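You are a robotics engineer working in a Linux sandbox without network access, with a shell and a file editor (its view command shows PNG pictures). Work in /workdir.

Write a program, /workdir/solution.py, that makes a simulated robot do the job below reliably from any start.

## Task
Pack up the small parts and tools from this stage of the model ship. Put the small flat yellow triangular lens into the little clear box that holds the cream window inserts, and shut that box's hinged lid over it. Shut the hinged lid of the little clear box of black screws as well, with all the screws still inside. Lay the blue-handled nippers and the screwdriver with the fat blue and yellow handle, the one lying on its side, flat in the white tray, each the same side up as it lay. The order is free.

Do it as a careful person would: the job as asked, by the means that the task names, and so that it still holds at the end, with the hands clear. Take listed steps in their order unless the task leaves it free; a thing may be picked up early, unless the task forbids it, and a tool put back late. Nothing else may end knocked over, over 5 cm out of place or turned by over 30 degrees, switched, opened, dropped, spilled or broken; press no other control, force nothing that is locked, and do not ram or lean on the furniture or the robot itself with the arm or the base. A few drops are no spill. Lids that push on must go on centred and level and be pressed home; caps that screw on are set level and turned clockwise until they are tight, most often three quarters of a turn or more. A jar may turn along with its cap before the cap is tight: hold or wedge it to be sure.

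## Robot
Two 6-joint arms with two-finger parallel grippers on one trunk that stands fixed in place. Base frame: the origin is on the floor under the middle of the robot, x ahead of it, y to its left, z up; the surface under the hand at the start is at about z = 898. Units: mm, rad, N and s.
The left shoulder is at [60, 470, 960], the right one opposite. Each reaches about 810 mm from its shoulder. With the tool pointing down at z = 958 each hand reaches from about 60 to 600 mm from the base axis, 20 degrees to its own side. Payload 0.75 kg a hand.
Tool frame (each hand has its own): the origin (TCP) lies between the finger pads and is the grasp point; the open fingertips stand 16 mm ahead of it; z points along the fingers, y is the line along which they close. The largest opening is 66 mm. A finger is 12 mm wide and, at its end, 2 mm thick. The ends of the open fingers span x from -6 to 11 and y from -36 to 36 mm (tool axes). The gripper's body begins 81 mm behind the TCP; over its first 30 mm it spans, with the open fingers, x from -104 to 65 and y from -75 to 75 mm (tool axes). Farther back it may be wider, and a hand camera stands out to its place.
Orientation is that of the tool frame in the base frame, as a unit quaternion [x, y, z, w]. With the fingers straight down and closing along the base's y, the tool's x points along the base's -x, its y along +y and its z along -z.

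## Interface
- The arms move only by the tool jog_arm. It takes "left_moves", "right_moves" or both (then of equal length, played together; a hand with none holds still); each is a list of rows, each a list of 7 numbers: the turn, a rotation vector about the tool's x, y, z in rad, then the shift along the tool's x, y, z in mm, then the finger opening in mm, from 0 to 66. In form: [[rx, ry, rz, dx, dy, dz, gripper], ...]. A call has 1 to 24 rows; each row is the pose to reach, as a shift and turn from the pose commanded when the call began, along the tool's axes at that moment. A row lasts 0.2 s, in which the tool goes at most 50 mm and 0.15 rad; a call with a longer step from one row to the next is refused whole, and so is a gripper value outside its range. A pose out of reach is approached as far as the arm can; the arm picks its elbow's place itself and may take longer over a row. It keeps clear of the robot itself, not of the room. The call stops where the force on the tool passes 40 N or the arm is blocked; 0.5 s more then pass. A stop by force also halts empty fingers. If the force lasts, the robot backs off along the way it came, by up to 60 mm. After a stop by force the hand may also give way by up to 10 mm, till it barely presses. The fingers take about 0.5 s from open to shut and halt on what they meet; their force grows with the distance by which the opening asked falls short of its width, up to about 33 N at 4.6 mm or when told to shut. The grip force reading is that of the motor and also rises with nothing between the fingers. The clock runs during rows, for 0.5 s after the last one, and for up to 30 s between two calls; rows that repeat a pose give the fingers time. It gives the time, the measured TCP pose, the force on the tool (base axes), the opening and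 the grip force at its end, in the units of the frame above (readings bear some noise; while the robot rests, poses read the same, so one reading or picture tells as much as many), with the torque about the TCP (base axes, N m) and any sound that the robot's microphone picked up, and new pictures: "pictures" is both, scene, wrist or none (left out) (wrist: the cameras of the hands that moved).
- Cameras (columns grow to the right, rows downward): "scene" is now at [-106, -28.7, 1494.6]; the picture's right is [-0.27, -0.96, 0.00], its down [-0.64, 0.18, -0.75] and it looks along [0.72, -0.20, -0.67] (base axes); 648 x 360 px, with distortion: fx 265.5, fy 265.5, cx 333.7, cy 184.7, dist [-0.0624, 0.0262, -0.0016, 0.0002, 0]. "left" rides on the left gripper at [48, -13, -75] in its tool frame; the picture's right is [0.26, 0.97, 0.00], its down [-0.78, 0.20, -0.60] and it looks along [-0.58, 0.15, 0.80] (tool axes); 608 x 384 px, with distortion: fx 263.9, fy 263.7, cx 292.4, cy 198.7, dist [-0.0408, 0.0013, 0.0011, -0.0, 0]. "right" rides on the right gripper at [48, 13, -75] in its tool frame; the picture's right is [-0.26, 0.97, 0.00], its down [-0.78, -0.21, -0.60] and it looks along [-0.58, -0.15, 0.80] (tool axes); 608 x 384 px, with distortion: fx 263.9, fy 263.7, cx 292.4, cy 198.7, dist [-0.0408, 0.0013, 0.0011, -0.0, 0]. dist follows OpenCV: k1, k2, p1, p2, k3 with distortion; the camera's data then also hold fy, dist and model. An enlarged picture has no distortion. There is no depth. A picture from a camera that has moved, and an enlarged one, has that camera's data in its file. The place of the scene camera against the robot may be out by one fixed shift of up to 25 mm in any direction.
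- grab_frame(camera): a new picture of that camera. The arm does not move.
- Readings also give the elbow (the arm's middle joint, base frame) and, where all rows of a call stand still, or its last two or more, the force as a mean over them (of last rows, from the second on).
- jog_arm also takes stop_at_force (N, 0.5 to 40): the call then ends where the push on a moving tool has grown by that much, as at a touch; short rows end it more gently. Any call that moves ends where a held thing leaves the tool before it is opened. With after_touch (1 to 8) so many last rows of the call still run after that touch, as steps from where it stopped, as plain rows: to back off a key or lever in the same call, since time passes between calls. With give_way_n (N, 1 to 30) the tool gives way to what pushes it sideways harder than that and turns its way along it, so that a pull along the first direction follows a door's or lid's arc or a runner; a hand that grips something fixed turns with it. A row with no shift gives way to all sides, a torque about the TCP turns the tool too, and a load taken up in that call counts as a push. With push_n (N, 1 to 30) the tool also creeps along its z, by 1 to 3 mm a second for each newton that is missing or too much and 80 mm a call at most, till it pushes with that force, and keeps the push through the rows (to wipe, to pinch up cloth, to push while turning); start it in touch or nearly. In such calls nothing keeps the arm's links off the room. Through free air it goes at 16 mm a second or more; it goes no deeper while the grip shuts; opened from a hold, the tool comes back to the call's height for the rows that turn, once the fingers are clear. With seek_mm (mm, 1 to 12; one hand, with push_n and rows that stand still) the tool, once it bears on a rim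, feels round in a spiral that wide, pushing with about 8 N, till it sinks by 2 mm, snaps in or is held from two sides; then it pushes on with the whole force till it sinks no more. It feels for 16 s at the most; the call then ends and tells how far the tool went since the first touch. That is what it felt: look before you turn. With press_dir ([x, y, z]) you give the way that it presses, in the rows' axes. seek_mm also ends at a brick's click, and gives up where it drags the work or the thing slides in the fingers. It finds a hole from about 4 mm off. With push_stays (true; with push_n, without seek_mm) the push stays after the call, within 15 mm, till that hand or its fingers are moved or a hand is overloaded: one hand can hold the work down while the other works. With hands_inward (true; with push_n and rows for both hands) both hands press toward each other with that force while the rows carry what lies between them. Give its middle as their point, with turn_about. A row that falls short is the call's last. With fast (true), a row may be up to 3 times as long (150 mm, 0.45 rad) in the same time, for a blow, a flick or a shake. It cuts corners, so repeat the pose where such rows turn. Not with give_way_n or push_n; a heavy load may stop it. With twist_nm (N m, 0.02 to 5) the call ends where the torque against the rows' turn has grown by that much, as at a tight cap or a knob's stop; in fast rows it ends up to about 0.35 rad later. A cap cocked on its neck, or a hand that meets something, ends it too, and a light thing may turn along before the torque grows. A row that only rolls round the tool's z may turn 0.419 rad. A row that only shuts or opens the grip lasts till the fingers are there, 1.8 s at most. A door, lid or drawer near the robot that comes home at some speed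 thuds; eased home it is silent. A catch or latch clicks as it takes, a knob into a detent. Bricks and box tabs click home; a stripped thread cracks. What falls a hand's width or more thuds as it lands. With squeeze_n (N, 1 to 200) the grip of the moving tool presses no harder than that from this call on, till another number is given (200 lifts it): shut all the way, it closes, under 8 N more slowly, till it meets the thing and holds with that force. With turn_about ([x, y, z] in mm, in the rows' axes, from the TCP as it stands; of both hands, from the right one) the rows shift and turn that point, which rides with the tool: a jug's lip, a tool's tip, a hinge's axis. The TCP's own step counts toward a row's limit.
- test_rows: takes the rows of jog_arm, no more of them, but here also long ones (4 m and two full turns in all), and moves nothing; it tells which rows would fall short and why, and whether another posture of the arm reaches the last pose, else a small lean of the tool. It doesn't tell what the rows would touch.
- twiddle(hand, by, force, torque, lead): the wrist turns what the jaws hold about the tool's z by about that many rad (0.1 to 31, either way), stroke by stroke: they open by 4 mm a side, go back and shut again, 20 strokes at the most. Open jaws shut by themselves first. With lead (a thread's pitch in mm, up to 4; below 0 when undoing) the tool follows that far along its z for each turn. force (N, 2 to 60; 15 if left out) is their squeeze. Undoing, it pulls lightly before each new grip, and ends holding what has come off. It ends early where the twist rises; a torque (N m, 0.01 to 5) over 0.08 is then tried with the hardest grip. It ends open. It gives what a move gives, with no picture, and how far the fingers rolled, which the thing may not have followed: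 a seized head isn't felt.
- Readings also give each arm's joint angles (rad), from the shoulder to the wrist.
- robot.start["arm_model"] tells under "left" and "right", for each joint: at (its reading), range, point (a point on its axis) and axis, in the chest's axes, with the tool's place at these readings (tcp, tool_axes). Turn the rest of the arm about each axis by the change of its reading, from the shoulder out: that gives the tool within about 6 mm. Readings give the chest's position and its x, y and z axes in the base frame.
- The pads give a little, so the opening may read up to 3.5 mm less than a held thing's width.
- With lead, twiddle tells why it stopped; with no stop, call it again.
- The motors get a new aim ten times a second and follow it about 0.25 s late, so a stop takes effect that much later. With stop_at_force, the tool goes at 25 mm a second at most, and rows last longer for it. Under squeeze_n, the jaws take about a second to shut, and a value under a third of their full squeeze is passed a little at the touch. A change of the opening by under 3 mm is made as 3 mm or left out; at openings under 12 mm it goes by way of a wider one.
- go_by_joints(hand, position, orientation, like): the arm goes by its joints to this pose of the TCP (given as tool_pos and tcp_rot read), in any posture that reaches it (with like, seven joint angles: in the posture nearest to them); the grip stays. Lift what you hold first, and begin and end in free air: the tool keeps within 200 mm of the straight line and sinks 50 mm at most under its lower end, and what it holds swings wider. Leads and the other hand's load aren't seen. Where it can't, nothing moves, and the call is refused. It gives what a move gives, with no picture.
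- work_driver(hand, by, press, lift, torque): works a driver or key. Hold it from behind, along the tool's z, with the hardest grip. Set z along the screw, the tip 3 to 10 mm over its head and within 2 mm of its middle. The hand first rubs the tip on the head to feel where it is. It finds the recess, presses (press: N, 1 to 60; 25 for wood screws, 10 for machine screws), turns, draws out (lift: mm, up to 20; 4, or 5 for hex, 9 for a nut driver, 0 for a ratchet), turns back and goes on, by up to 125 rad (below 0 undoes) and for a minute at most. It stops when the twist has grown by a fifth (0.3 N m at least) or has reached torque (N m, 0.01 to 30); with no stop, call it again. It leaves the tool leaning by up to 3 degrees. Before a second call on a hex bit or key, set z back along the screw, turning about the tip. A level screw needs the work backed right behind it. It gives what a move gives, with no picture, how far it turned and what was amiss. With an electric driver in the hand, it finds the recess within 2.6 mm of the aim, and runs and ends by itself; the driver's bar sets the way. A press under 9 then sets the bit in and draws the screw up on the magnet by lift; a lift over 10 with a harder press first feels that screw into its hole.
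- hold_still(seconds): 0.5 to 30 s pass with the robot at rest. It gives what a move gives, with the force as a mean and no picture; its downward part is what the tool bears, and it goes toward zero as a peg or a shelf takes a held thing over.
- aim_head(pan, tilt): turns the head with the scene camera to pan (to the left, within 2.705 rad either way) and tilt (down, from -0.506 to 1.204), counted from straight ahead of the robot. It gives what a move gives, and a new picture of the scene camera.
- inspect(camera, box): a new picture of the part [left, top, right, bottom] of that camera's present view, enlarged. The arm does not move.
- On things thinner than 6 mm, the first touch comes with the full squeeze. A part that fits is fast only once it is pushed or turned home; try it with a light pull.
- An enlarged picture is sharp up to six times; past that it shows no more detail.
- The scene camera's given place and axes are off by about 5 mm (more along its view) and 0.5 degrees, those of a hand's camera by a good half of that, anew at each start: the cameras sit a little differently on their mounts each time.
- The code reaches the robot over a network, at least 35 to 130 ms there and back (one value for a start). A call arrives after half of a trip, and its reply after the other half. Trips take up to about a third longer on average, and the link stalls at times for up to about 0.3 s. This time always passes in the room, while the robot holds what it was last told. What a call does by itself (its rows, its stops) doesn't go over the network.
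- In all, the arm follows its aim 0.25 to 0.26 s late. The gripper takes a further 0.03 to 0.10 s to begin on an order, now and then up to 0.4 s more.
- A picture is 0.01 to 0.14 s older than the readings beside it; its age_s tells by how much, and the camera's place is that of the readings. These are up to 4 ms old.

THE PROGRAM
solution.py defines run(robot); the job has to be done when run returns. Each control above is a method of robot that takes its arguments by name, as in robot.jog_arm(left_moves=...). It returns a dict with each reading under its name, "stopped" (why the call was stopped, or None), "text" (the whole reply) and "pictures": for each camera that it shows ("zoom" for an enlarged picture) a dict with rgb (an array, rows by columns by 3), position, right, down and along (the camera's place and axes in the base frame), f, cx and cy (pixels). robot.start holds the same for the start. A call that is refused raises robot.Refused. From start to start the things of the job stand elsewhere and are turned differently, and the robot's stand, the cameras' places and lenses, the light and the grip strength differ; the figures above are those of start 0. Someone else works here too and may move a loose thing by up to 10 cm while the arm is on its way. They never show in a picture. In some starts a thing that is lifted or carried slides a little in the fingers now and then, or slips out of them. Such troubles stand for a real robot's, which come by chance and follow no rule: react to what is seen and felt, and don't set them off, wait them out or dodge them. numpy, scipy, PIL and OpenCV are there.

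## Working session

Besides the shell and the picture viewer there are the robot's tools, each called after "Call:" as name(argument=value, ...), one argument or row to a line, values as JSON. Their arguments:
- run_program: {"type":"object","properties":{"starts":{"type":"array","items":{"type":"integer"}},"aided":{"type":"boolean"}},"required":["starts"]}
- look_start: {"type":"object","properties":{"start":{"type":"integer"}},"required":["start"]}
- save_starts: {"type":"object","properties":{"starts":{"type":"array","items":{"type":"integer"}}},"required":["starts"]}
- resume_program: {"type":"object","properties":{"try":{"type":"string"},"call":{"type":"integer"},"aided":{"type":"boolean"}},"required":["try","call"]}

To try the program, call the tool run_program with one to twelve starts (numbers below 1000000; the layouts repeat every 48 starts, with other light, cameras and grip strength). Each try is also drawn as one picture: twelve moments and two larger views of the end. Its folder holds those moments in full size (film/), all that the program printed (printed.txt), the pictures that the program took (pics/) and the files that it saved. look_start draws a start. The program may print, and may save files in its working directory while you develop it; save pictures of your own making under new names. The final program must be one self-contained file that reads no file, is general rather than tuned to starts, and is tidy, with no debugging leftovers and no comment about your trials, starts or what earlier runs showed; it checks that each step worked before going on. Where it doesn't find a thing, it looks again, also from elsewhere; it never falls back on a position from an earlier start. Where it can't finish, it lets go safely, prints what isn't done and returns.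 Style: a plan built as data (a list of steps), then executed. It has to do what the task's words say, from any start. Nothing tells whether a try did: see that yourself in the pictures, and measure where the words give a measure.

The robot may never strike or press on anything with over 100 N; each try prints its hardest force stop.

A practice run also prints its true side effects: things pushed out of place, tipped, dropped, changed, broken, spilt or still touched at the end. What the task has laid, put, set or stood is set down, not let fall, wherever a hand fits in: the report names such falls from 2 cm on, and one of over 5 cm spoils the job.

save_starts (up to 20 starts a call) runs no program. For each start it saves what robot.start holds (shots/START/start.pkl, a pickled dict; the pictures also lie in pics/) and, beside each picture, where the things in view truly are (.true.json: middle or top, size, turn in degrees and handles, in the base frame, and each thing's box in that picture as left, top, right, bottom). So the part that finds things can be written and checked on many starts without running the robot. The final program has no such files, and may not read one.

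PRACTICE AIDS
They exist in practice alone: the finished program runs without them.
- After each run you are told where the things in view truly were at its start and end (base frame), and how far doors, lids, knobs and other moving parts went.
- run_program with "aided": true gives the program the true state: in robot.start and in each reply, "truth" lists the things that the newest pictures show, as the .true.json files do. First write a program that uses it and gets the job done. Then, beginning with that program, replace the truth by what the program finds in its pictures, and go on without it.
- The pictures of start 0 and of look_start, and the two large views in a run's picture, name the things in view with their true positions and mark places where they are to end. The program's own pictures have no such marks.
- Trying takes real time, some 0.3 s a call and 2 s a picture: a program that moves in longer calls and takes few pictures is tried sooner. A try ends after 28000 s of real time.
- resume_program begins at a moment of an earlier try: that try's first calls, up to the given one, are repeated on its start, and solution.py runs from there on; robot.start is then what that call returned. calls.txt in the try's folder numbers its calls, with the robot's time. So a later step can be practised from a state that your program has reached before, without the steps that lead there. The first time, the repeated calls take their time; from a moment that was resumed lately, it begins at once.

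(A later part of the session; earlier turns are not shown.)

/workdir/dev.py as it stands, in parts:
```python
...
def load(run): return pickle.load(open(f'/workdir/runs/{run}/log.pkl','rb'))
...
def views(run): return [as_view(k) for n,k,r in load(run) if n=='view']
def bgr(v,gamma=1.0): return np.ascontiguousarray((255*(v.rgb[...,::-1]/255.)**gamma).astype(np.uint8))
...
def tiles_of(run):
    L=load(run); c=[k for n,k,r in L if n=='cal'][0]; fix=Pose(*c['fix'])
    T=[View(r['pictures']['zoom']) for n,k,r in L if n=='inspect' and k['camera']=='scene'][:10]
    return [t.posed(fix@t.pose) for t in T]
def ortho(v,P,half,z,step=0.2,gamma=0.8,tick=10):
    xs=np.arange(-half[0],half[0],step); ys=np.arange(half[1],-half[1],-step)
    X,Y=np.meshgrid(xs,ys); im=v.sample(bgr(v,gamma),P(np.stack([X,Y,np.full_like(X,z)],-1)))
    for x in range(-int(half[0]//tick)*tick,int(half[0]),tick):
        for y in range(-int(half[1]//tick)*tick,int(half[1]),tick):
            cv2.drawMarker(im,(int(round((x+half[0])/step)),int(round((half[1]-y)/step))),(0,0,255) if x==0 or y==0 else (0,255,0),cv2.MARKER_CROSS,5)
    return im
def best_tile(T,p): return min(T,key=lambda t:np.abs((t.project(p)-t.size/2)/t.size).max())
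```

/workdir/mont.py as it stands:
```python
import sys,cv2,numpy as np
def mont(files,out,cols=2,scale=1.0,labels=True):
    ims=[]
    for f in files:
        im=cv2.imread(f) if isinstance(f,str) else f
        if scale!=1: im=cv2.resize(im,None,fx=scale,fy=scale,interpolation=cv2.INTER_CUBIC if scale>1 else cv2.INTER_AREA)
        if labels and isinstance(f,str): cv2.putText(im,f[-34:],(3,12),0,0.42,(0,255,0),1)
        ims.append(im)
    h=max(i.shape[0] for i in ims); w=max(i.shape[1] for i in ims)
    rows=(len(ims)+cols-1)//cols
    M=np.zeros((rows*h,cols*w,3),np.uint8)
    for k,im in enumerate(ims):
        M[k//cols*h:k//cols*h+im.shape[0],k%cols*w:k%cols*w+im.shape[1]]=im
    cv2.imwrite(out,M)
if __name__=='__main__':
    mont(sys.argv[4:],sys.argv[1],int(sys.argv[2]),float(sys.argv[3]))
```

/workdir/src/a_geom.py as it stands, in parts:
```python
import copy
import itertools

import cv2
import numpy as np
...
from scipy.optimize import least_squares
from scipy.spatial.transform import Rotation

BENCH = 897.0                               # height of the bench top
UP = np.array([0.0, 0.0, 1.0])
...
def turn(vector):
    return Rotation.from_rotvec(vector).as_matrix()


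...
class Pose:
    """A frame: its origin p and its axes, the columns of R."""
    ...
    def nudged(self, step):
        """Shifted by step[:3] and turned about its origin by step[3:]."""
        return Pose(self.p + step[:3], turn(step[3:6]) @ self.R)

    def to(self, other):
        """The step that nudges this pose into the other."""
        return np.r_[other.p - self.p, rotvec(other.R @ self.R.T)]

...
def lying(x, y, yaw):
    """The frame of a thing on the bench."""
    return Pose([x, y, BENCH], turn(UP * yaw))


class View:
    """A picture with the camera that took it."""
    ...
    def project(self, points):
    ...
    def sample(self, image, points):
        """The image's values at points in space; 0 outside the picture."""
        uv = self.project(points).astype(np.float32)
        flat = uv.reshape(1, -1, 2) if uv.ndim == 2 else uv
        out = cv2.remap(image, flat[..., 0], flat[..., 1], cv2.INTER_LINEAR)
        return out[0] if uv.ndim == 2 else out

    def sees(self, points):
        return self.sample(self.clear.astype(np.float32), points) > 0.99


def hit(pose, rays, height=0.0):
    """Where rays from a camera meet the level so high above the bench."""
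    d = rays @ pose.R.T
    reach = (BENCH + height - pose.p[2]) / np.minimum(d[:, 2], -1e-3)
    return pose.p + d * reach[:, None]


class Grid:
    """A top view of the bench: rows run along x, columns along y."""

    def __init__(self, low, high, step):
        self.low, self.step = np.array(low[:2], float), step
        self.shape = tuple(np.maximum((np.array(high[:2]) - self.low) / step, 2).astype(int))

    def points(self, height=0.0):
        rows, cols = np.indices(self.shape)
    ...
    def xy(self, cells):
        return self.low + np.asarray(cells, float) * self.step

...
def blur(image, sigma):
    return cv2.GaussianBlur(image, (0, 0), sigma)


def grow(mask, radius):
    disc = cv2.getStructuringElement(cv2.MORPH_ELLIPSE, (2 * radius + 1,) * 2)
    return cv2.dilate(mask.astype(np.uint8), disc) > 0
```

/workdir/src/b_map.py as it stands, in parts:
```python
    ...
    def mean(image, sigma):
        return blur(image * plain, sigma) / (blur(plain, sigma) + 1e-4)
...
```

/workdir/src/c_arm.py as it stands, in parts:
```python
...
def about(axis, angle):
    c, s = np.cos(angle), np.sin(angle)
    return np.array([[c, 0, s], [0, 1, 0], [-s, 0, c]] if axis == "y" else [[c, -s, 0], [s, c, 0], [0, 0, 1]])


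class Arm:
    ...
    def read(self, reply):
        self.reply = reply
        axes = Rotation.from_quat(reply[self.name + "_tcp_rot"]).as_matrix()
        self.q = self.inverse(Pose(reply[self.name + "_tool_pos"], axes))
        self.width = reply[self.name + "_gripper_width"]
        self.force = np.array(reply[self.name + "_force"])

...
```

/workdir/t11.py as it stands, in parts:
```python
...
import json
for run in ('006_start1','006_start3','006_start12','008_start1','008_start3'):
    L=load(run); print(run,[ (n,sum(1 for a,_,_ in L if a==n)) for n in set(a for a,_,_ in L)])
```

View /workdir/v/a.png

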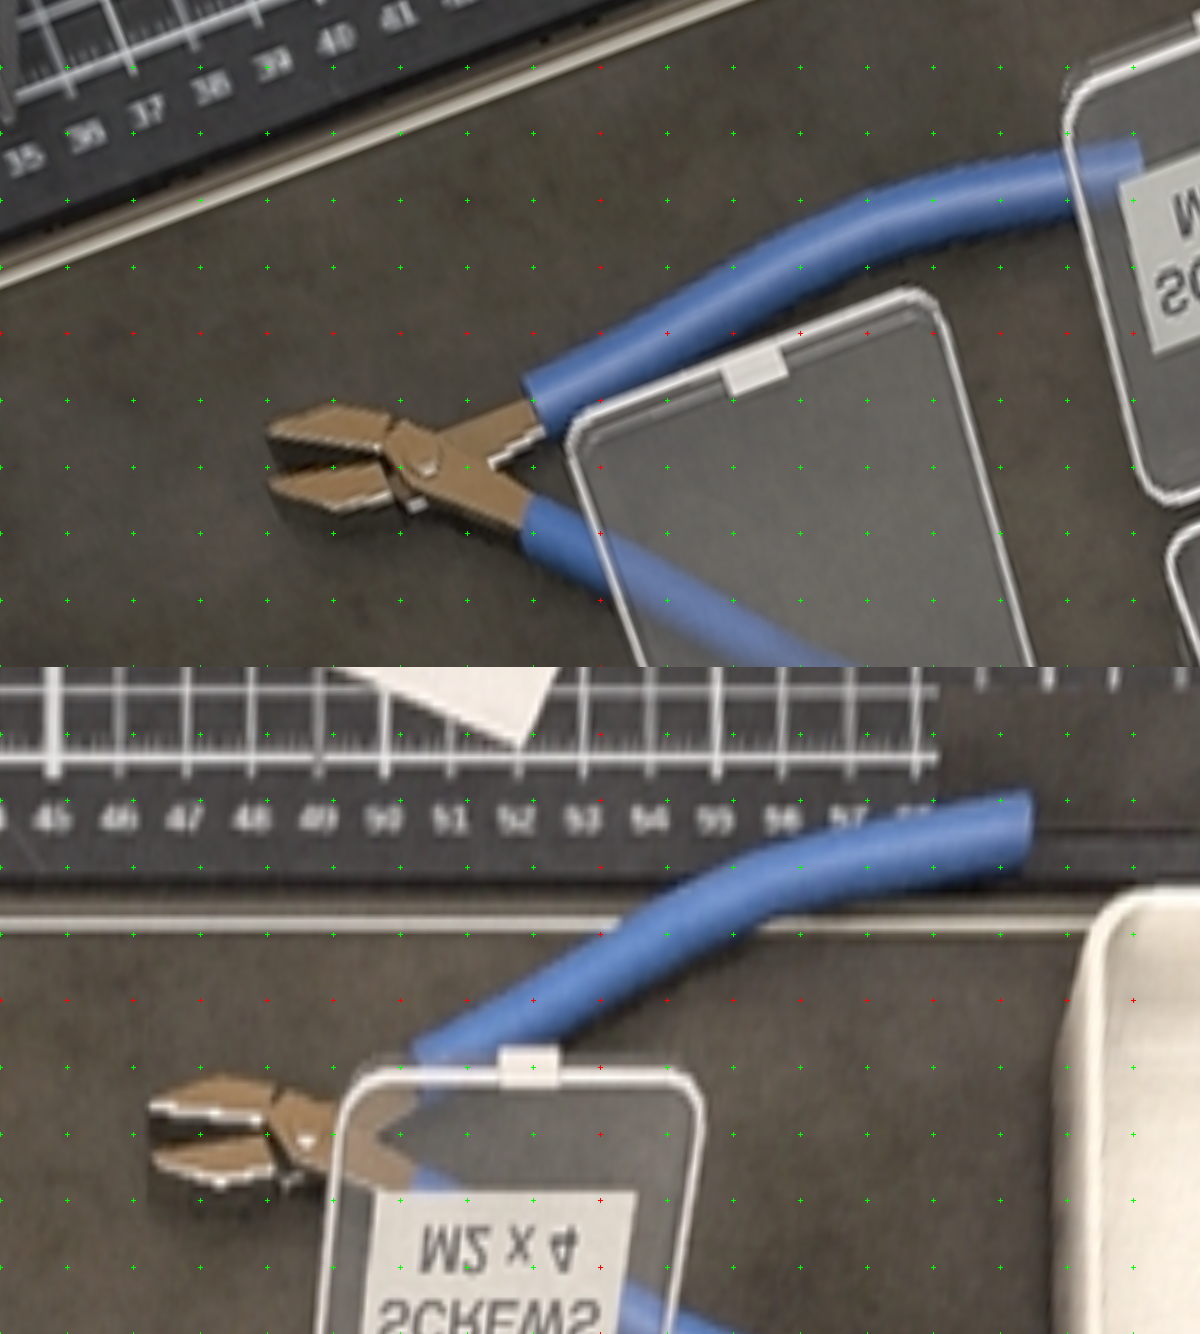

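```bash
cd /workdir && cat > t12.py <<'E'
from dev import *
ims=[]
for run,P in (('006_start1',lying(478,-36,np.radians(-111))),):
    L=load(run)
    T=[View(r['pictures']['zoom']) for n,k,r in L if n=='inspect']
    P=P@Pose([(426-600)*.15,(333-458)*.15,0])
    t=best_tile(T,P.p)
    ims.append(ortho(t,P@Pose([40,0,0]),(80,60),4.5,step=0.2))
T=tiles_of('009_start0'); P=lying(540,-88,np.radians(-90)); t=T[1]
ims.append(ortho(t,P@Pose([40,0,0]),(80,60),4.5,step=0.2))
mont(ims,'v/a.png',2,1)
E
python3 t12.py; python3 - <<'E'
import json,glob
for s in (0,1,4,14,21):
    for f in glob.glob(f'/workdir/shots/{s}/pics/*.true.json'):
        for t in json.load(open(f))['things']:
            if 'nipper' in t['name']: print(s,t)
E
```

```text
0 {'name': 'sprue nippers', 'centre': [560.0, -130.0, 902.0], 'size': [132.0, 56.0, 10.0], 'yaw': -90.0, 'tilt': 2, 'foot_top_z': [896.0, 909.0]}
0 {'name': 'nipper handle', 'centre': [515.0, -139.0, 901.0], 'moves': 'turns', 'axis': [-0.03, 0.01, 1.0], 'pivot': [540.0, -88.0, 901.0], 'now': -0.0, 'shut_open': [0.0, 16.0], 'box': [295, 189, 326, 194]}
0 {'name': 'sprue nippers', 'centre': [560.0, -130.0, 902.0], 'size': [132.0, 56.0, 10.0], 'yaw': -90.0, 'tilt': 2, 'foot_top_z': [896.0, 909.0], 'box': [309, 244, 389, 281]}
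0 {'name': 'nipper handle', 'centre': [515.0, -139.0, 901.0], 'moves': 'turns', 'axis': [-0.03, 0.01, 1.0], 'pivot': [540.0, -88.0, 901.0], 'now': -0.0, 'shut_open': [0.0, 16.0], 'box': [294, 238, 390, 253]}
0 {'name': 'sprue nippers', 'centre': [560.0, -130.0, 902.0], 'size': [132.0, 56.0, 10.0], 'yaw': -90.0, 'tilt': 2, 'foot_top_z': [896.0, 909.0], 'box': [152, 232, 163, 237]}
0 {'name': 'nipper handle', 'centre': [515.0, -139.0, 901.0], 'moves': 'turns', 'axis': [-0.03, 0.01, 1.0], 'pivot': [540.0, -88.0, 901.0], 'now': -0.0, 'shut_open': [0.0, 16.0], 'box': [151, 237, 163, 242]}
1 {'name': 'sprue nippers', 'centre': [478.0, -36.0, 901.0], 'size': [132.0, 56.0, 10.0], 'yaw': -111.0, 'tilt': 0, 'foot_top_z': [896.0, 906.0], 'box': [279, 174, 331, 185]}
1 {'name': 'sprue nippers', 'centre': [478.0, -36.0, 901.0], 'size': [132.0, 56.0, 10.0], 'yaw': -111.0, 'tilt': 0, 'foot_top_z': [896.0, 906.0]}
1 {'name': 'sprue nippers', 'centre': [478.0, -36.0, 901.0], 'size': [132.0, 56.0, 10.0], 'yaw': -111.0, 'tilt': 0, 'foot_top_z': [896.0, 906.0], 'box': [184, 185, 231, 199]}
4 {'name': 'sprue nippers', 'centre': [479.0, 98.0, 901.0], 'size': [132.0, 56.0, 10.0], 'yaw': 70.0, 'tilt': 3, 'foot_top_z': [894.0, 909.0], 'box': [314, 163, 366, 172]}
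4 {'name': 'sprue nippers', 'centre': [479.0, 98.0, 901.0], 'size': [132.0, 56.0, 10.0], 'yaw': 70.0, 'tilt': 3, 'foot_top_z': [894.0, 909.0], 'box': [393, 206, 411, 212]}
4 {'name': 'sprue nippers', 'centre': [479.0, 98.0, 901.0], 'size': [132.0, 56.0, 10.0], 'yaw': 70.0, 'tilt': 3, 'foot_top_z': [894.0, 909.0]}
14 {'name': 'sprue nippers', 'centre': [478.0, -37.0, 902.0], 'size': [132.0, 56.0, 10.0], 'yaw': 2.0, 'tilt': 2, 'foot_top_z': [895.0, 909.0], 'box': [220, 95, 253, 123]}
14 {'name': 'sprue nippers', 'centre': [478.0, -37.0, 902.0], 'size': [132.0, 56.0, 10.0], 'yaw': 2.0, 'tilt': 2, 'foot_top_z': [895.0, 909.0]}
14 {'name': 'sprue nippers', 'centre': [478.0, -37.0, 902.0], 'size': [132.0, 56.0, 10.0], 'yaw': 2.0, 'tilt': 2, 'foot_top_z': [895.0, 909.0], 'box': [184, 203, 201, 243]}
21 {'name': 'sprue nippers', 'centre': [544.0, 38.0, 902.0], 'size': [132.0, 56.0, 10.0], 'yaw': 91.0, 'tilt': 3, 'foot_top_z': [895.0, 909.0], 'box': [209, 91, 252, 116]}
21 {'name': 'sprue nippers', 'centre': [544.0, 38.0, 902.0], 'size': [132.0, 56.0, 10.0], 'yaw': 91.0, 'tilt': 3, 'foot_top_z': [895.0, 909.0], 'box': [362, 224, 422, 258]}
21 {'name': 'sprue nippers', 'centre': [544.0, 38.0, 902.0], 'size': [132.0, 56.0, 10.0], 'yaw': 91.0, 'tilt': 3, 'foot_top_z': [895.0, 909.0]}
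```

View /workdir/v/a.png

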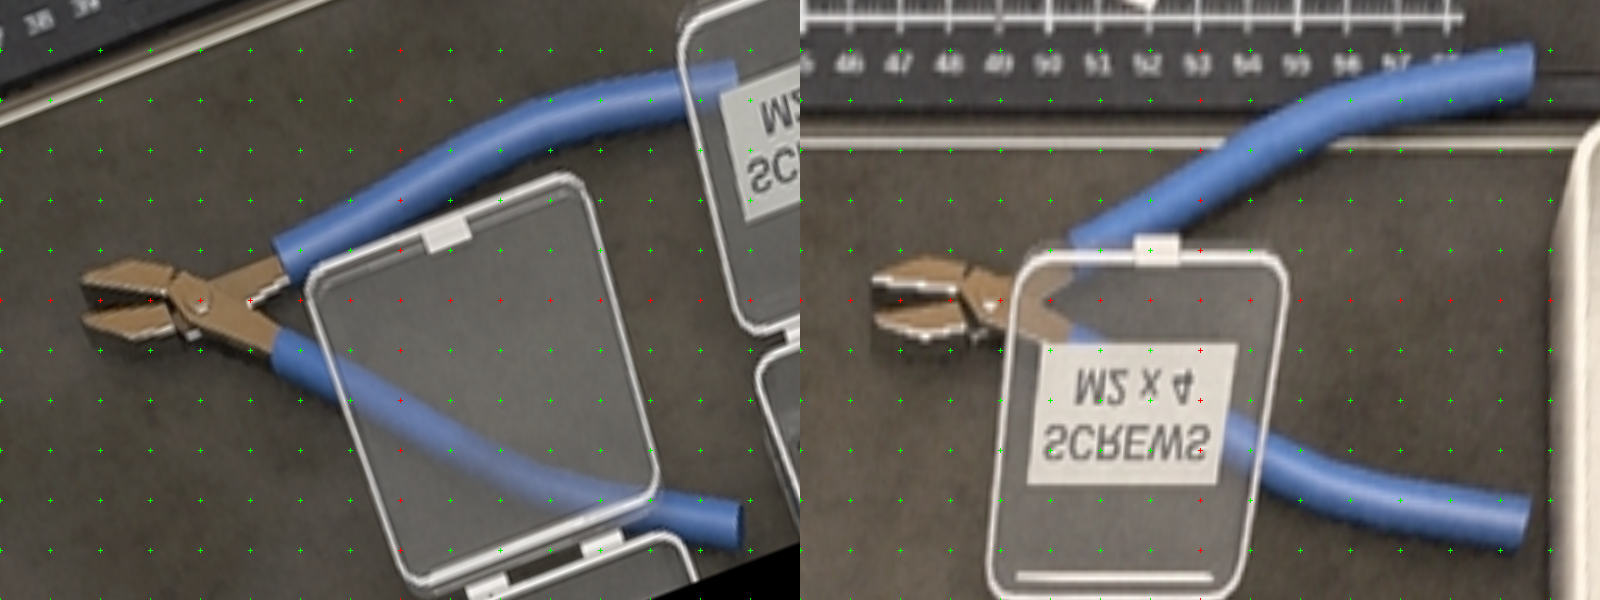

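```bash
cd /workdir
cat > t12.py <<'E'
from dev import *
T=tiles_of('009_start0'); V=views('009_start0')
P=lying(371,-170,np.radians(-17))
ims=[ortho(T[5],P,(75,25),12,step=0.12)]
P=lying(480,-260,0)
v=[v for v in V if v.tag=='w66'][0]
a=ortho(v,P,(90,70),20,step=0.29,gamma=2.0); b=ortho(v,P,(90,70),3,step=0.29,gamma=2.0)
ims.append(np.hstack([a,b]))
a=ortho(T[2],P,(90,70),20,step=0.29,gamma=2.0); b=ortho(T[2],P,(90,70),0,step=0.29,gamma=1.0)
ims.append(np.hstack([a,b]))
mont(ims,'v/a.png',1,1)
E
python3 t12.py
```

```text
(no output)
```

View /workdir/v/a.png

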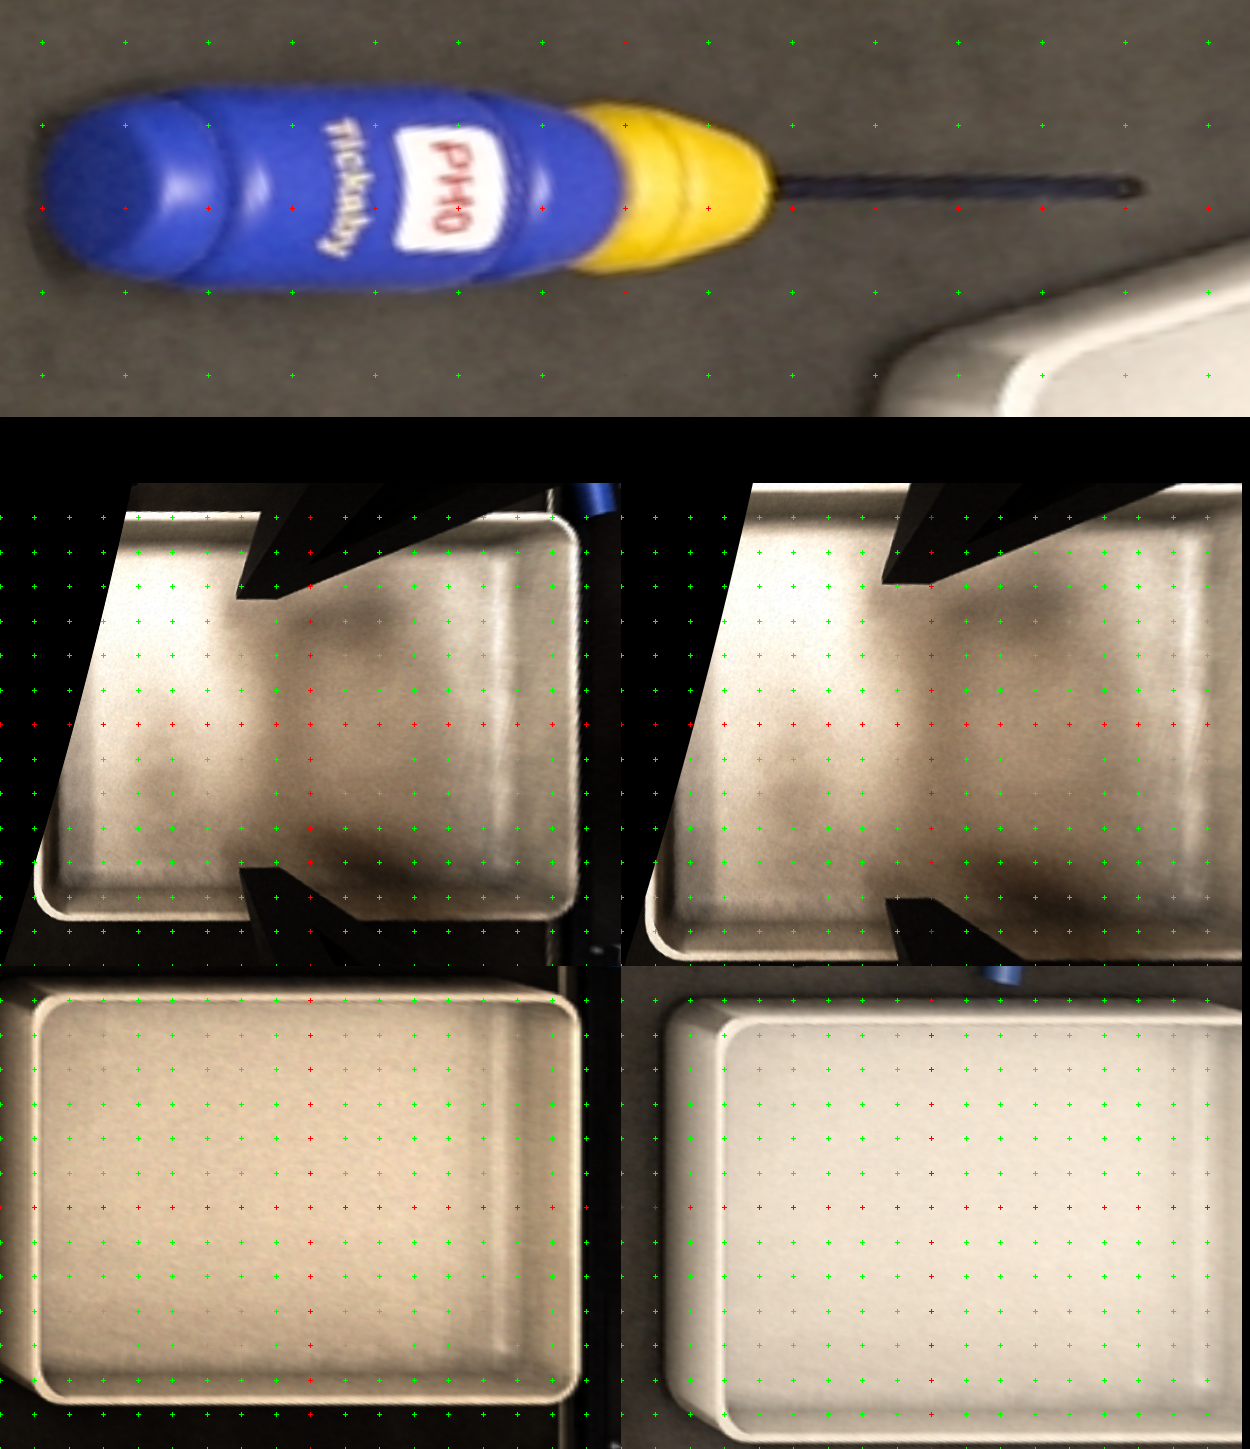

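```bash
cd /workdir && python3 - <<'E'
import re
s=open('src/a_geom.py').read()
s=s.replace("import copy\nimport itertools\n","import copy\nimport functools\nimport itertools\n")
s=s.replace("from scipy.spatial.transform import Rotation","from scipy.spatial import cKDTree\nfrom scipy.spatial.transform import Rotation")
s=s.replace('''        return self.sample(self.clear.astype(np.float32), points) > 0.99
''','''        return self.sample(self.clear.astype(np.float32), points) > 0.99

    def hide(self, bodies):
        """Marks what lies behind these convex bodies as not seen."""
        hidden = np.zeros_like(self.clear)
        for corners in bodies:
            cv2.fillConvexPoly(hidden, cv2.convexHull(self.project(corners).astype(np.int32)), 1)
        self.clear = self.clear * ~grow(hidden, 4)

    @functools.cached_property
    def layers(self):
        """How yellow, how blue and how light each pixel is."""
        red, green, blue = cv2.split(blur(self.rgb.astype(np.float32), 0.7))
        least = np.minimum(np.minimum(red, green), blue)
        return {"yellow": (np.minimum(red, green) - blue) / (np.maximum(red, green) + 30),
                "blue": (blue - red) / (blue + 30),
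                "light": least / np.float32(np.clip(2 * np.percentile(least[self.clear > 0], 25), 70, 170))}
''')
open('src/a_geom.py','w').write(s)
E
cat > src/e_shapes.py <<'E'


# ---------------------------------------------------------------- shapes of the things, in their own frames

def along(corners, step):
    """Points on the line through the corners."""
    corners = np.asarray(corners, float)
    pieces = [np.linspace(a, b, int(np.linalg.norm(b - a) / step) + 1, endpoint=False)
              for a, b in zip(corners, corners[1:])]
    return np.vstack(pieces + [corners[-1:]])


def loop(half_x, half_y, radius, z):
    """A closed, level rectangle with round corners."""
    points = [(sx * (half_x - radius) + radius * np.cos(a), sy * (half_y - radius) + radius * np.sin(a), z)
              for k, (sx, sy) in enumerate(((1, 1), (-1, 1), (-1, -1), (1, -1)))
              for a in (k + np.linspace(0, 1, 4)) * np.pi / 2]
    return np.array(points + points[:1])


def plate(half_x, half_y, z, step=4.0):
    xs, ys = (np.linspace(-half, half, int(2 * half / step) + 2) for half in (half_x, half_y))
    return np.array([(x, y, z) for x in xs for y in ys])


def rod(stations, height, side=1.0):
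    """Rings about a level line; a station is (x, y, radius)."""
    stations, angles = np.asarray(stations, float), np.linspace(0, 2 * np.pi, 16, endpoint=False)
    rings = []
    for (x, y, radius), (dx, dy) in zip(stations, np.gradient(stations[:, :2], axis=0)):
        across = np.array([-dy, dx, 0]) / np.hypot(dx, dy)
        rings.append([x, y, height] + radius * (np.outer(np.cos(angles), across) + np.outer(np.sin(angles), UP)))
    return np.vstack(rings) * [1, side, 1]


class Shape:
    """parts: (layer, points) that pictures show, each a convex body or, for "rim", a thin light line.
    skin: points all over its surface. level: the height at which it is sought from above."""

    def __init__(self, parts, skin, level, period=2 * np.pi):
        self.parts, self.skin, self.level, self.period = parts, np.vstack(skin), level, period


LENS_CORNERS = np.array([[-10.5, -7.0, 0], [11.7, -7.0, 0], [-3.0, 10.0, 0]]) - [-0.6, -1.3, 0]
DRIVER_HANDLE = [(-62.5, 0, 8.5), (-57, 0, 11), (-50, 0, 12.2), (-23, 0, 12.2), (-8.5, 0, 10)]
DRIVER_COLLAR = [(-8.5, 0, 10), (0, 0, 10), (13, 0, 5.5)]
NIPPER_HANDLE = np.array([(16, 8.5, 4), (40, 21, 4), (60, 32, 4), (70, 36.3, 4), (80, 39.3, 4), (107, 44, 4)])
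TRAY_FLOOR = 3.0


def lens_shape():
    body = np.vstack([LENS_CORNERS, LENS_CORNERS + 2 * UP])
    return Shape([("yellow", body)], [along(body[[0, 1, 2, 0, 3, 4, 5, 3]], 2)], 1.0)


def driver_shape():
    shaft = [(13, 0, 1.4), (62.5, 0, 1.4)]
    return Shape([("blue", rod(DRIVER_HANDLE, 12.2)), ("yellow", rod(DRIVER_COLLAR, 12.2))],
                 [rod(along(part, 3), 12.2) for part in (DRIVER_HANDLE, DRIVER_COLLAR, shaft)], 12.0)


def nippers_shape(shut=0.0):
    """The origin is under the rivet, x runs between the handles; shut is how far they are squeezed."""
    handle = np.c_[(NIPPER_HANDLE @ about("z", shut / 2))[:, :2], NIPPER_HANDLE[:, 2]]
    head = [(-23, 3, 2), (-14, 4, 4), (0, 2, 4.5), (16, 8, 4)]
    rods = [rod(handle, 4.3, side) for side in (1, -1)]
    return Shape([("blue", points[16 * k:16 * k + 32]) for points in rods for k in range(len(handle) - 1)],
                 [rod(along(part, 3), 4.3, side) for part in (handle, head) for side in (1, -1)], 4.5)


def tray_shape():
    body = np.vstack([loop(79.5, 59.5, 10, 20), loop(79, 59, 10, 4), loop(77, 57, 8, 1)])
    walls = [along(loop(half, half - 20, 9, z), 3) for half, z in
             ((80, 20), (77.5, 20), (77.5, 16), (77.5, 12), (77, 8), (80, 14), (80, 8), (79, 3))]
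    return Shape([("light", body)], walls, 12.0, np.pi)


class Case:
    """A clear box, its hinge on its +y side; a lid's frame has the hinge as its x axis and the free edge at -y."""

    def __init__(self, half, height):
        self.half, self.height = half, height
        self.reach = 2 * half + 2                   # from the hinge to the free edge
        self.rim = loop(half, half, 4.5, height - 0.5)
        self.lid_rim = loop(half, half, 4.5, 0.5) - [0, half + 1.5, 0]

    def lid(self, angle):
        return Pose([0, self.half + 1.5, self.height], turn([-angle, 0, 0]))

    def shape(self, angle=None):
        outer = self.half + 0.5
        skin = [along(loop(outer, outer, 4.5, z), 3) for z in np.linspace(1, self.height, 5)]
        if angle is None:
            return Shape([("rim", self.rim)], skin, self.height, np.pi / 2)
        skin.append(self.lid(angle)(plate(outer, outer, 1.5) - [0, self.half + 1.5, 0]))
        return Shape([("rim", self.rim), ("rim", self.lid(angle)(self.lid_rim))], skin, self.height)


FINGER = ((16, -1, 8.7, 1.7), (-22, -24, 13, 19), (-31, -29, 22, 24), (-44, -36, 25, 29), (-75, -30, 22, 29))
TIP = np.array([3.8, 0.0, 16.0])            # midway between the fingertips, in the tool's frame


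def finger_sections(opening, side):
    """FINGER lists, along the tool's z, the least and greatest x of a finger and its thickness."""
    return np.array([[(x, side * (opening / 2 + y), z) for x, y in ((low, 0), (high, 0), (high, thick), (low, thick))]
                     for z, low, high, thick in FINGER])


@functools.lru_cache(None)
def hand_skin(opening):
    """Points on the fingers, the gripper's body and the camera, in the tool's frame."""
    skin = [plate(85, 76, -81, 12) + [-20, 0, 0], plate(10, 22, -72, 5) + [54, 0, 0]]
    for side in (1, -1):
        corners = finger_sections(opening, side).reshape(len(FINGER), 12)
        for ring in along(corners, 6).reshape(-1, 4, 3):
            skin.append(along(ring[[0, 1, 2, 3, 0]], 3 if ring[0, 2] > -10 else 6))
    return np.vstack(skin)
E
cat > src/f_see.py <<'E'


# ---------------------------------------------------------------- finding things in pictures

LEVELS = {"yellow": 0.27, "blue": 0.2, "light": 1.05}       # from where on a pixel counts as such
CONTRASTS = {"yellow": 0.09, "blue": 0.14, "light": 0.2, "rim": 0.09}   # the least that makes an edge
ON_BENCH = np.array([10, 10, 0, 0, 0, 0.2])                 # how far a fit may shift and turn a thing


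def from_above(views, layer, grid, height):
    """A top view of one layer, from 0 to 1, put together from all the views."""
    total, count = np.zeros(grid.shape, np.float32), np.zeros(grid.shape, np.float32)
    points = grid.points(height)
    for view in views:
        if layer == "rim":
            light = view.layers["light"]
            size = int(np.clip(2 * view.f[0] / (view.pose.p[2] - BENCH), 2, 12))
            ridges = cv2.morphologyEx(light, cv2.MORPH_TOPHAT, np.ones((2 * size + 1,) * 2, np.uint8))
            image = blur(np.clip((ridges - 0.08) / 0.3, 0, 1), size / 3)
        else:
            image = blur((view.layers[layer] > LEVELS[layer]).astype(np.float32), 1.0)
        seen = view.sees(points)
        total += view.sample(image, points) * seen
        count += seen
    return total / np.maximum(count, 1)


def stencil(shape, layer, yaw, step, half):
    """What the shape adds to a top view: positive on it, negative around it."""
    on, near = np.zeros((2, 2 * half + 1, 2 * half + 1), np.uint8)
    for kind, points in shape.parts:
        cells = np.round(16 * ((points @ about("z", yaw).T)[:, 1::-1] / step + half)).astype(np.int32)
        if kind == "rim":
            cv2.polylines(on, [cells], True, 255, 1, cv2.LINE_AA, 4)
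        else:
            cv2.fillConvexPoly(on if kind == layer else near, cv2.convexHull(cells), 255, cv2.LINE_8, 4)
    beside = grow(on, int(11 / step)) & ~grow(on | near, int(3 / step))
    return (on / on.sum() - beside / beside.sum()).astype(np.float32)


def candidates(shape, views, low, high, count):
    """The poses within a rectangle of the bench at which the shape fits best, seen from above."""
    size = max(np.linalg.norm(points[:, :2], axis=1).max() for _, points in shape.parts)
    step = 1.0 if size < 20 else 1.5 if size < 50 else 2.5
    half = int((size + 12) / step)
    grid = Grid(np.subtract(low, half * step), np.add(high, (half + 2) * step), step)
    tops = {layer: from_above(views, layer, grid, shape.level) for layer in {layer for layer, _ in shape.parts}}
    yaws = np.linspace(0, shape.period, int(shape.period * min(size, 60) / 1.5 / step), endpoint=False)
    best, best_yaw = -np.inf, 0.0
    for yaw in yaws:
        score = sum(cv2.matchTemplate(top, stencil(shape, layer, yaw, step, half), cv2.TM_CCORR)
                    for layer, top in tops.items()) / len(tops)
        best, best_yaw = np.maximum(best, score), np.where(score > best, yaw, best_yaw)
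    peaks = np.argwhere((best == ndimage.maximum_filter(best, 7)) & (best > 0.08))
    peaks = sorted(map(tuple, peaks), key=lambda cell: -best[cell])[:count]
    return [lying(*grid.xy(np.add(cell, half)), best_yaw[cell]) for cell in peaks]


def outline(shape, pose, view):
    """For each layer, the points of the shape that make its outline in the view, and their normals there."""
    found = {}
    hulls = [(layer, points if layer == "rim" else points[cv2.convexHull(
        view.project(pose(points)).astype(np.float32), returnPoints=False)[:, 0]]) for layer, points in shape.parts]
    for layer, corners in hulls:
        line = along(corners if layer == "rim" else np.vstack([corners, corners[:1]]), 2.0)
        points, ends = (line[1:] + line[:-1]) / 2, view.project(pose(line))
        normals = np.diff(ends, axis=0)[:, ::-1] * [1, -1]
        normals /= np.linalg.norm(normals, axis=1, keepdims=True) + 1e-9
        lengths = np.linalg.norm(np.diff(line, axis=0), axis=1)
        keep = np.diff(np.floor(np.r_[0, np.cumsum(lengths)] / 1.5)) > 0
        for other_layer, other in hulls:
            if other_layer == layer != "rim" and other is not corners:
                hull = view.project(pose(other)).astype(np.float32)
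                beyond = view.project(pose(points)) + 1.5 * normals
                keep &= [cv2.pointPolygonTest(hull, tuple(pixel), False) < 0 for pixel in beyond]
        found.setdefault(layer, []).append(np.c_[points, normals][keep])
    return {layer: np.vstack(rows) for layer, rows in found.items()}


def edges(shape, pose, view, search):
    """Seeks the outline across itself, so many mm to either side. Gives the points in sight, their normals,
    the pixels at which they were found (nan if not) and the pixels per mm."""
    rows = []
    for layer, marks in outline(shape, pose, view).items():
        marks = marks[view.sees(pose(marks[:, :3]))] if len(marks) else marks
        if not len(marks):
            continue
        world, normals = pose(marks[:, :3]), marks[:, 3:]
        scale = view.f[0] / ((world - view.pose.p) @ view.pose.R[:, 2])[:, None]
        offsets = np.linspace(-search, search, 41) * scale
        pixels = view.project(world)

        def profile(shift):
            uv = (pixels[:, None] + (offsets + shift)[..., None] * normals[:, None]).astype(np.float32)
            image = view.layers["light" if layer == "rim" else layer]
            return cv2.remap(image, uv[..., 0], uv[..., 1], cv2.INTER_LINEAR, borderMode=cv2.BORDER_REPLICATE)
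        if layer == "rim":
            gap = np.maximum(1.6 * scale, 2.2)
            response = profile(0) - np.maximum(profile(-gap), profile(gap))
        else:
            gap = np.maximum(0.6 * scale, 1.3)
            response = (profile(-gap) - profile(gap)) * (profile(-1.7 * gap) > 0.75 * LEVELS[layer])
        top = (response * np.exp(-0.7 * np.linspace(-1, 1, 41) ** 2)).argmax(1)
        each = np.arange(len(top))
        places = pixels + offsets[each, top][:, None] * normals
        places[(response[each, top] < CONTRASTS[layer]) | (top % 40 == 0)] = np.nan
        rows.append(np.c_[marks, places, scale])
    rows = np.vstack(rows) if rows else np.zeros((0, 8))
    return rows[:, :3], rows[:, 3:5], rows[:, 5:7], rows[:, 7]


def misses(pose, view, seen):
    """How far (mm) each point of the outline lies from the edge that was found for it."""
    points, normals, places, scale = seen
    return ((view.project(pose(points)) - places) * normals).sum(1) / scale


def support(shape, pose, views):
    """The share of the outline in sight that the views bear out, less if little of it is in sight."""
    gaps = np.concatenate([misses(pose, view, edges(shape, pose, view, 2.5)) for view in views])
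    return np.sum(np.exp(-np.nan_to_num(gaps, nan=9.0) ** 2 / 2.0)) / max(len(gaps), 22)


def fit(shape, pose, views, freedom=ON_BENCH, searches=(6.0, 3.5, 2.0, 1.5)):
    """Moves the pose, by about the freedom along and about its own axes, till the outline lies on the edges."""
    free, start = np.flatnonzero(freedom), pose
    x = np.zeros(len(free))

    def moved(x):
        return start @ Pose().nudged(np.eye(6)[:, free] @ (x * freedom[free]))
    for search in searches:
        seen = [edges(shape, moved(x), view, search) for view in views]

        def gaps(x):
            return np.nan_to_num(np.concatenate([misses(moved(x), *pair) for pair in zip(views, seen)]))
        for _ in range(3):
            now = gaps(x)
            slopes = np.array([(gaps(x + d) - now) / 1e-3 for d in 1e-3 * np.eye(len(x))]).T
            weights = 1 / (1 + (now / (0.35 * search)) ** 2) ** 2
            x = x - np.linalg.solve(slopes.T * weights @ slopes + np.eye(len(x)), slopes.T * weights @ now + x)
    return moved(x)
E
cat > t13.py <<'E'
from dev import *
SH=dict(lens=lens_shape(),driver=driver_shape(),nippers=nippers_shape(),tray=tray_shape(),W=Case(26.5,15).shape(),S=Case(24.5,16).shape())
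def overlay(sh,P,v,sc=2,pad=25):
    im=cv2.resize(bgr(v,0.8),None,fx=sc,fy=sc,interpolation=cv2.INTER_CUBIC)
    pts,n,pl,s=edges(sh,P,v,2.5)
    for u,q in zip(v.project(P(pts)),pl):
        cv2.circle(im,tuple(np.round(((u+.5)*sc-.5)*16).astype(int)),14,(0,0,255) if np.isnan(q[0]) else (0,255,0),-1,cv2.LINE_AA,4)
    c=(v.project(P(sh.skin)).mean(0)*sc).astype(int)
    im=cv2.copyMakeBorder(im,400,400,400,400,0); c=np.clip(c,0,v.size*sc)+400
    return im[c[1]-150:c[1]+150,c[0]-130:c[0]+130].copy()
if __name__=='__main__':
  ims=[]
  for run in ('009_start0','006_start1','006_start3','006_start12'):
    L=load(run)
    T=tiles_of(run) if run[:3]=='009' else [View(r['pictures']['zoom']) for n,k,r in L if n=='inspect']
    for name,sh in SH.items():
        t0=time.time(); C=candidates(sh,T,(170,-380),(660,380),5); t1=time.time()
        res=[]
        for c in C:
            v=best_tile(T,c(sh.skin.mean(0))); P=fit(sh,c,[v]); res.append((support(sh,P,[v]),P,v,c))
        s,P,v,c=max(res,key=lambda r:r[0])
        print(run,name,'%.1f %.1f'%(t1-t0,time.time()-t1),np.array([r[0] for r in res]),P.p[:2],'%.1f'%np.degrees(P.yaw),c.to(P)[[0,1,5]])
        ims.append(overlay(sh,P,v,sc=2 if name in'WSlens' else 1))
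  mont(ims,'v/a.png',6,1)
E
python3 t13.py
```

```text
009_start0 lens 0.8 0.0 [0.8  0.51 0.05 0.03 0.  ] [398.23 115.  ] 36.2 [ 1.23 -0.   -0.04]
009_start0 driver 0.4 0.1 [0.76 0.58 0.2  0.27 0.25] [ 371.82 -167.46] -16.8 [-3.18  0.04 -0.04]
009_start0 nippers 0.3 0.4 [0.64 0.36 0.18 0.16 0.16] [538.04 -82.69] -88.7 [-1.96  2.31  0.02]
009_start0 tray 0.2 0.1 [0.91 0.32 0.15 0.18 0.23] [ 479.11 -257.64] 0.1 [-3.39  2.36  0.  ]
009_start0 W 0.2 0.0 [0.93 0.57 0.46 0.49 0.53] [476.4   84.84] 68.0 [ 0.4  -0.16  0.01]
009_start0 S 0.2 0.0 [0.93 0.6  0.94 0.46 0.56] [607.56 123.55] -0.1 [ 1.06 -0.45 -0.  ]
006_start1 lens 0.6 0.0 [0.9  0.43 0.38 0.44 0.43] [377.06  49.92] 82.5 [-0.94 -0.08 -0.02]
006_start1 driver 0.3 0.1 [0.73 0.57 0.14 0.11 0.14] [ 315.68 -186.1 ] -17.4 [-1.82  1.4   0.01]
006_start1 nippers 0.2 0.4 [0.82 0.33 0.16 0.18 0.18] [469.12  -3.99] -110.8 [-0.88  1.01  0.01]
006_start1 tray 0.1 0.1 [0.82 0.24 0.38 0.41 0.23] [ 424.79 -276.91] -0.0 [-2.71  0.59 -0.  ]
006_start1 W 0.2 0.0 [0.94 0.46 0.61 0.48 0.72] [357.7  -49.18] -0.2 [ 0.2  -0.68 -0.  ]
006_start1 S 0.2 0.0 [0.97 0.94 0.53 0.46 0.49] [ 383.73 -125.63] 0.1 [-0.77 -0.63  0.  ]
006_start3 lens 0.5 0.0 [0.49 0.78] [502.69  -1.84] -111.8 [-0.31  0.16  0.07]
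006_start3 driver 0.3 0.1 [0.72 0.59 0.22 0.24 0.27] [ 395.78 -112.14] -17.7 [-1.72  0.36  0.01]
006_start3 nippers 0.2 0.4 [0.63 0.37 0.2  0.15 0.2 ] [561.8  -26.99] -88.4 [-3.2   3.01  0.03]
006_start3 tray 0.1 0.1 [0.68 0.24 0.09 0.39 0.22] [ 503.1  -204.44] -0.2 [-4.4   0.56 -0.  ]
006_start3 W 0.2 0.0 [0.96 0.49 0.57 0.46 0.49] [394.59  32.21] 43.5 [-0.41 -0.29  0.04]
006_start3 S 0.1 0.0 [0.91 0.53 0.92 0.49 0.79] [631.26 177.59] 0.1 [ 0.76 -0.41  0.  ]
006_start12 lens 0.5 0.0 [0.85 0.45 0.45 0.4 ] [382.86 187.02] 81.1 [-1.14  0.02 -0.04]
006_start12 driver 0.3 0.1 [0.68 0.52 0.22 0.17 0.24] [ 331.17 -112.71] -15.5 [-1.33 -0.21 -0.02]
006_start12 nippers 0.2 0.4 [0.67 0.38 0.22 0.18 0.2 ] [498.33 -25.87] -88.5 [-1.67  1.63  0.03]
006_start12 tray 0.1 0.1 [0.88 0.27 0.24 0.39 0.36] [ 441.12 -204.19] 0.6 [-3.88  0.81  0.01]
006_start12 W 0.1 0.0 [0.92 0.64 0.56 0.48 0.62] [271.07 105.65] 31.0 [ 0.57 -0.35  0.02]
006_start12 S 0.1 0.0 [0.89 0.93 0.49 0.48 0.62] [567.02 182.96] 0.6 [1.02 0.46 0.01]
```

View /workdir/v/a.png

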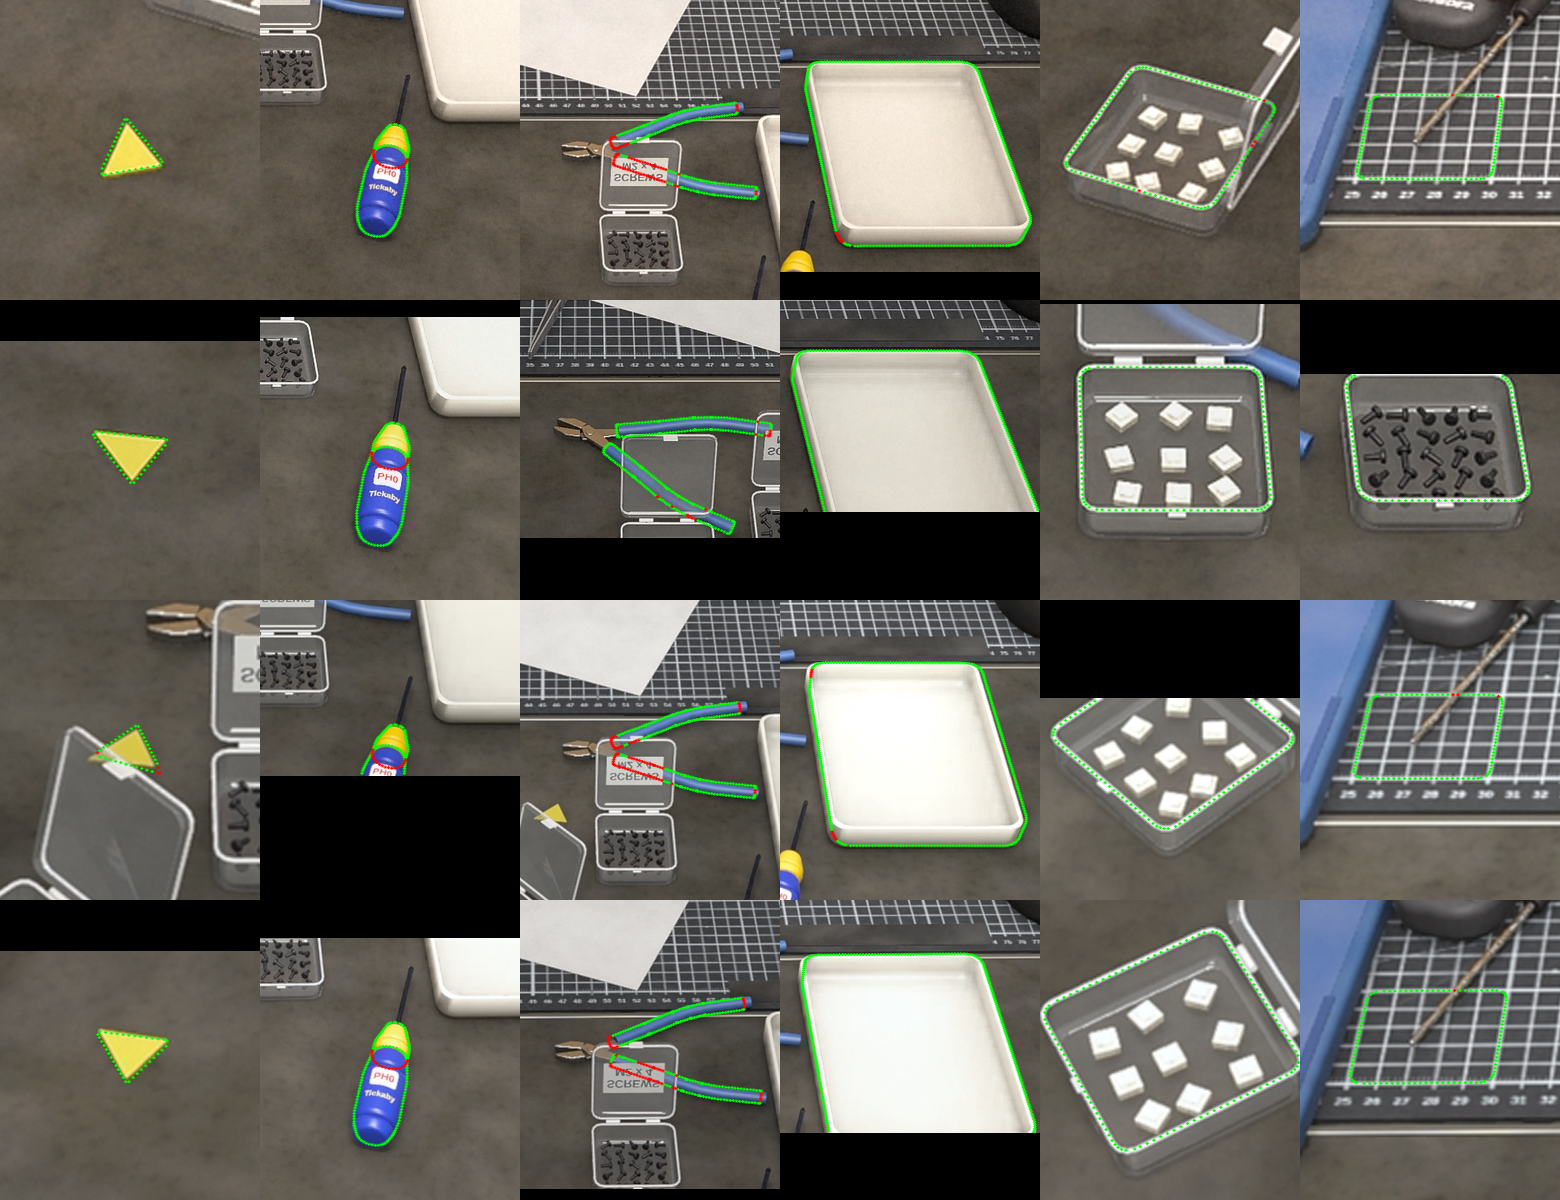

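```bash
cd /workdir && cat > t14.py <<'E'
from dev import *
T=tiles_of('009_start0'); V=views('009_start0')
ims=[]
S=Case(24.5,16); P=fit(S.shape(),lying(440,-108,-np.pi/2),[T[1],T[5]]); print(P.p,np.degrees(P.yaw))
Lp=P@S.lid(np.radians(105))@Pose([0,-26,0])
ims.append(ortho(T[1],Lp,(35,35),0,step=0.14)); ims.append(ortho(T[1],P,(35,35),15.5,step=0.14))
v=[v for v in V if v.tag=='l1'][0]
Pl=fit(lens_shape(),lying(398,115,np.radians(36)),[v]); print(Pl.p,np.degrees(Pl.yaw),support(lens_shape(),Pl,[v]))
im=ortho(v,Pl,(14,14),1.5,step=0.056,tick=5); 
cv2.polylines(im,[np.int32([((x+14)/0.056,(14-y)/0.056) for x,y,_ in LENS_CORNERS])],True,(255,0,0)); ims.append(im)
L=load('006_start1'); T=[View(r['pictures']['zoom']) for n,k,r in L if n=='inspect']
W=Case(26.5,15); P=fit(W.shape(),lying(357.7,-49.2,-np.pi/2),T); Lp=P@W.lid(np.radians(105))@Pose([0,-28,0])
t=best_tile(T,Lp.p); ims.append(ortho(t,Lp,(35,35),0,step=0.14)); t=best_tile(T,P.p); ims.append(ortho(t,P,(35,35),14.5,step=0.14))
Pl=fit(lens_shape(),lying(377,50,np.radians(82)),T);t=best_tile(T,Pl.p)
im=ortho(t,Pl,(14,14),1,step=0.056,tick=5); 
cv2.polylines(im,[np.int32([((x+14)/0.056,(14-y)/0.056) for x,y,_ in LENS_CORNERS])],True,(255,0,0)); ims.append(im)
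mont(ims,'v/a.png',3,1)
E
python3 t14.py
```

```text
[ 439.45 -107.87  897.  ] -89.9168569699915
[398.56 115.16 897.  ] 35.99627632692503 0.6737827417451051
```

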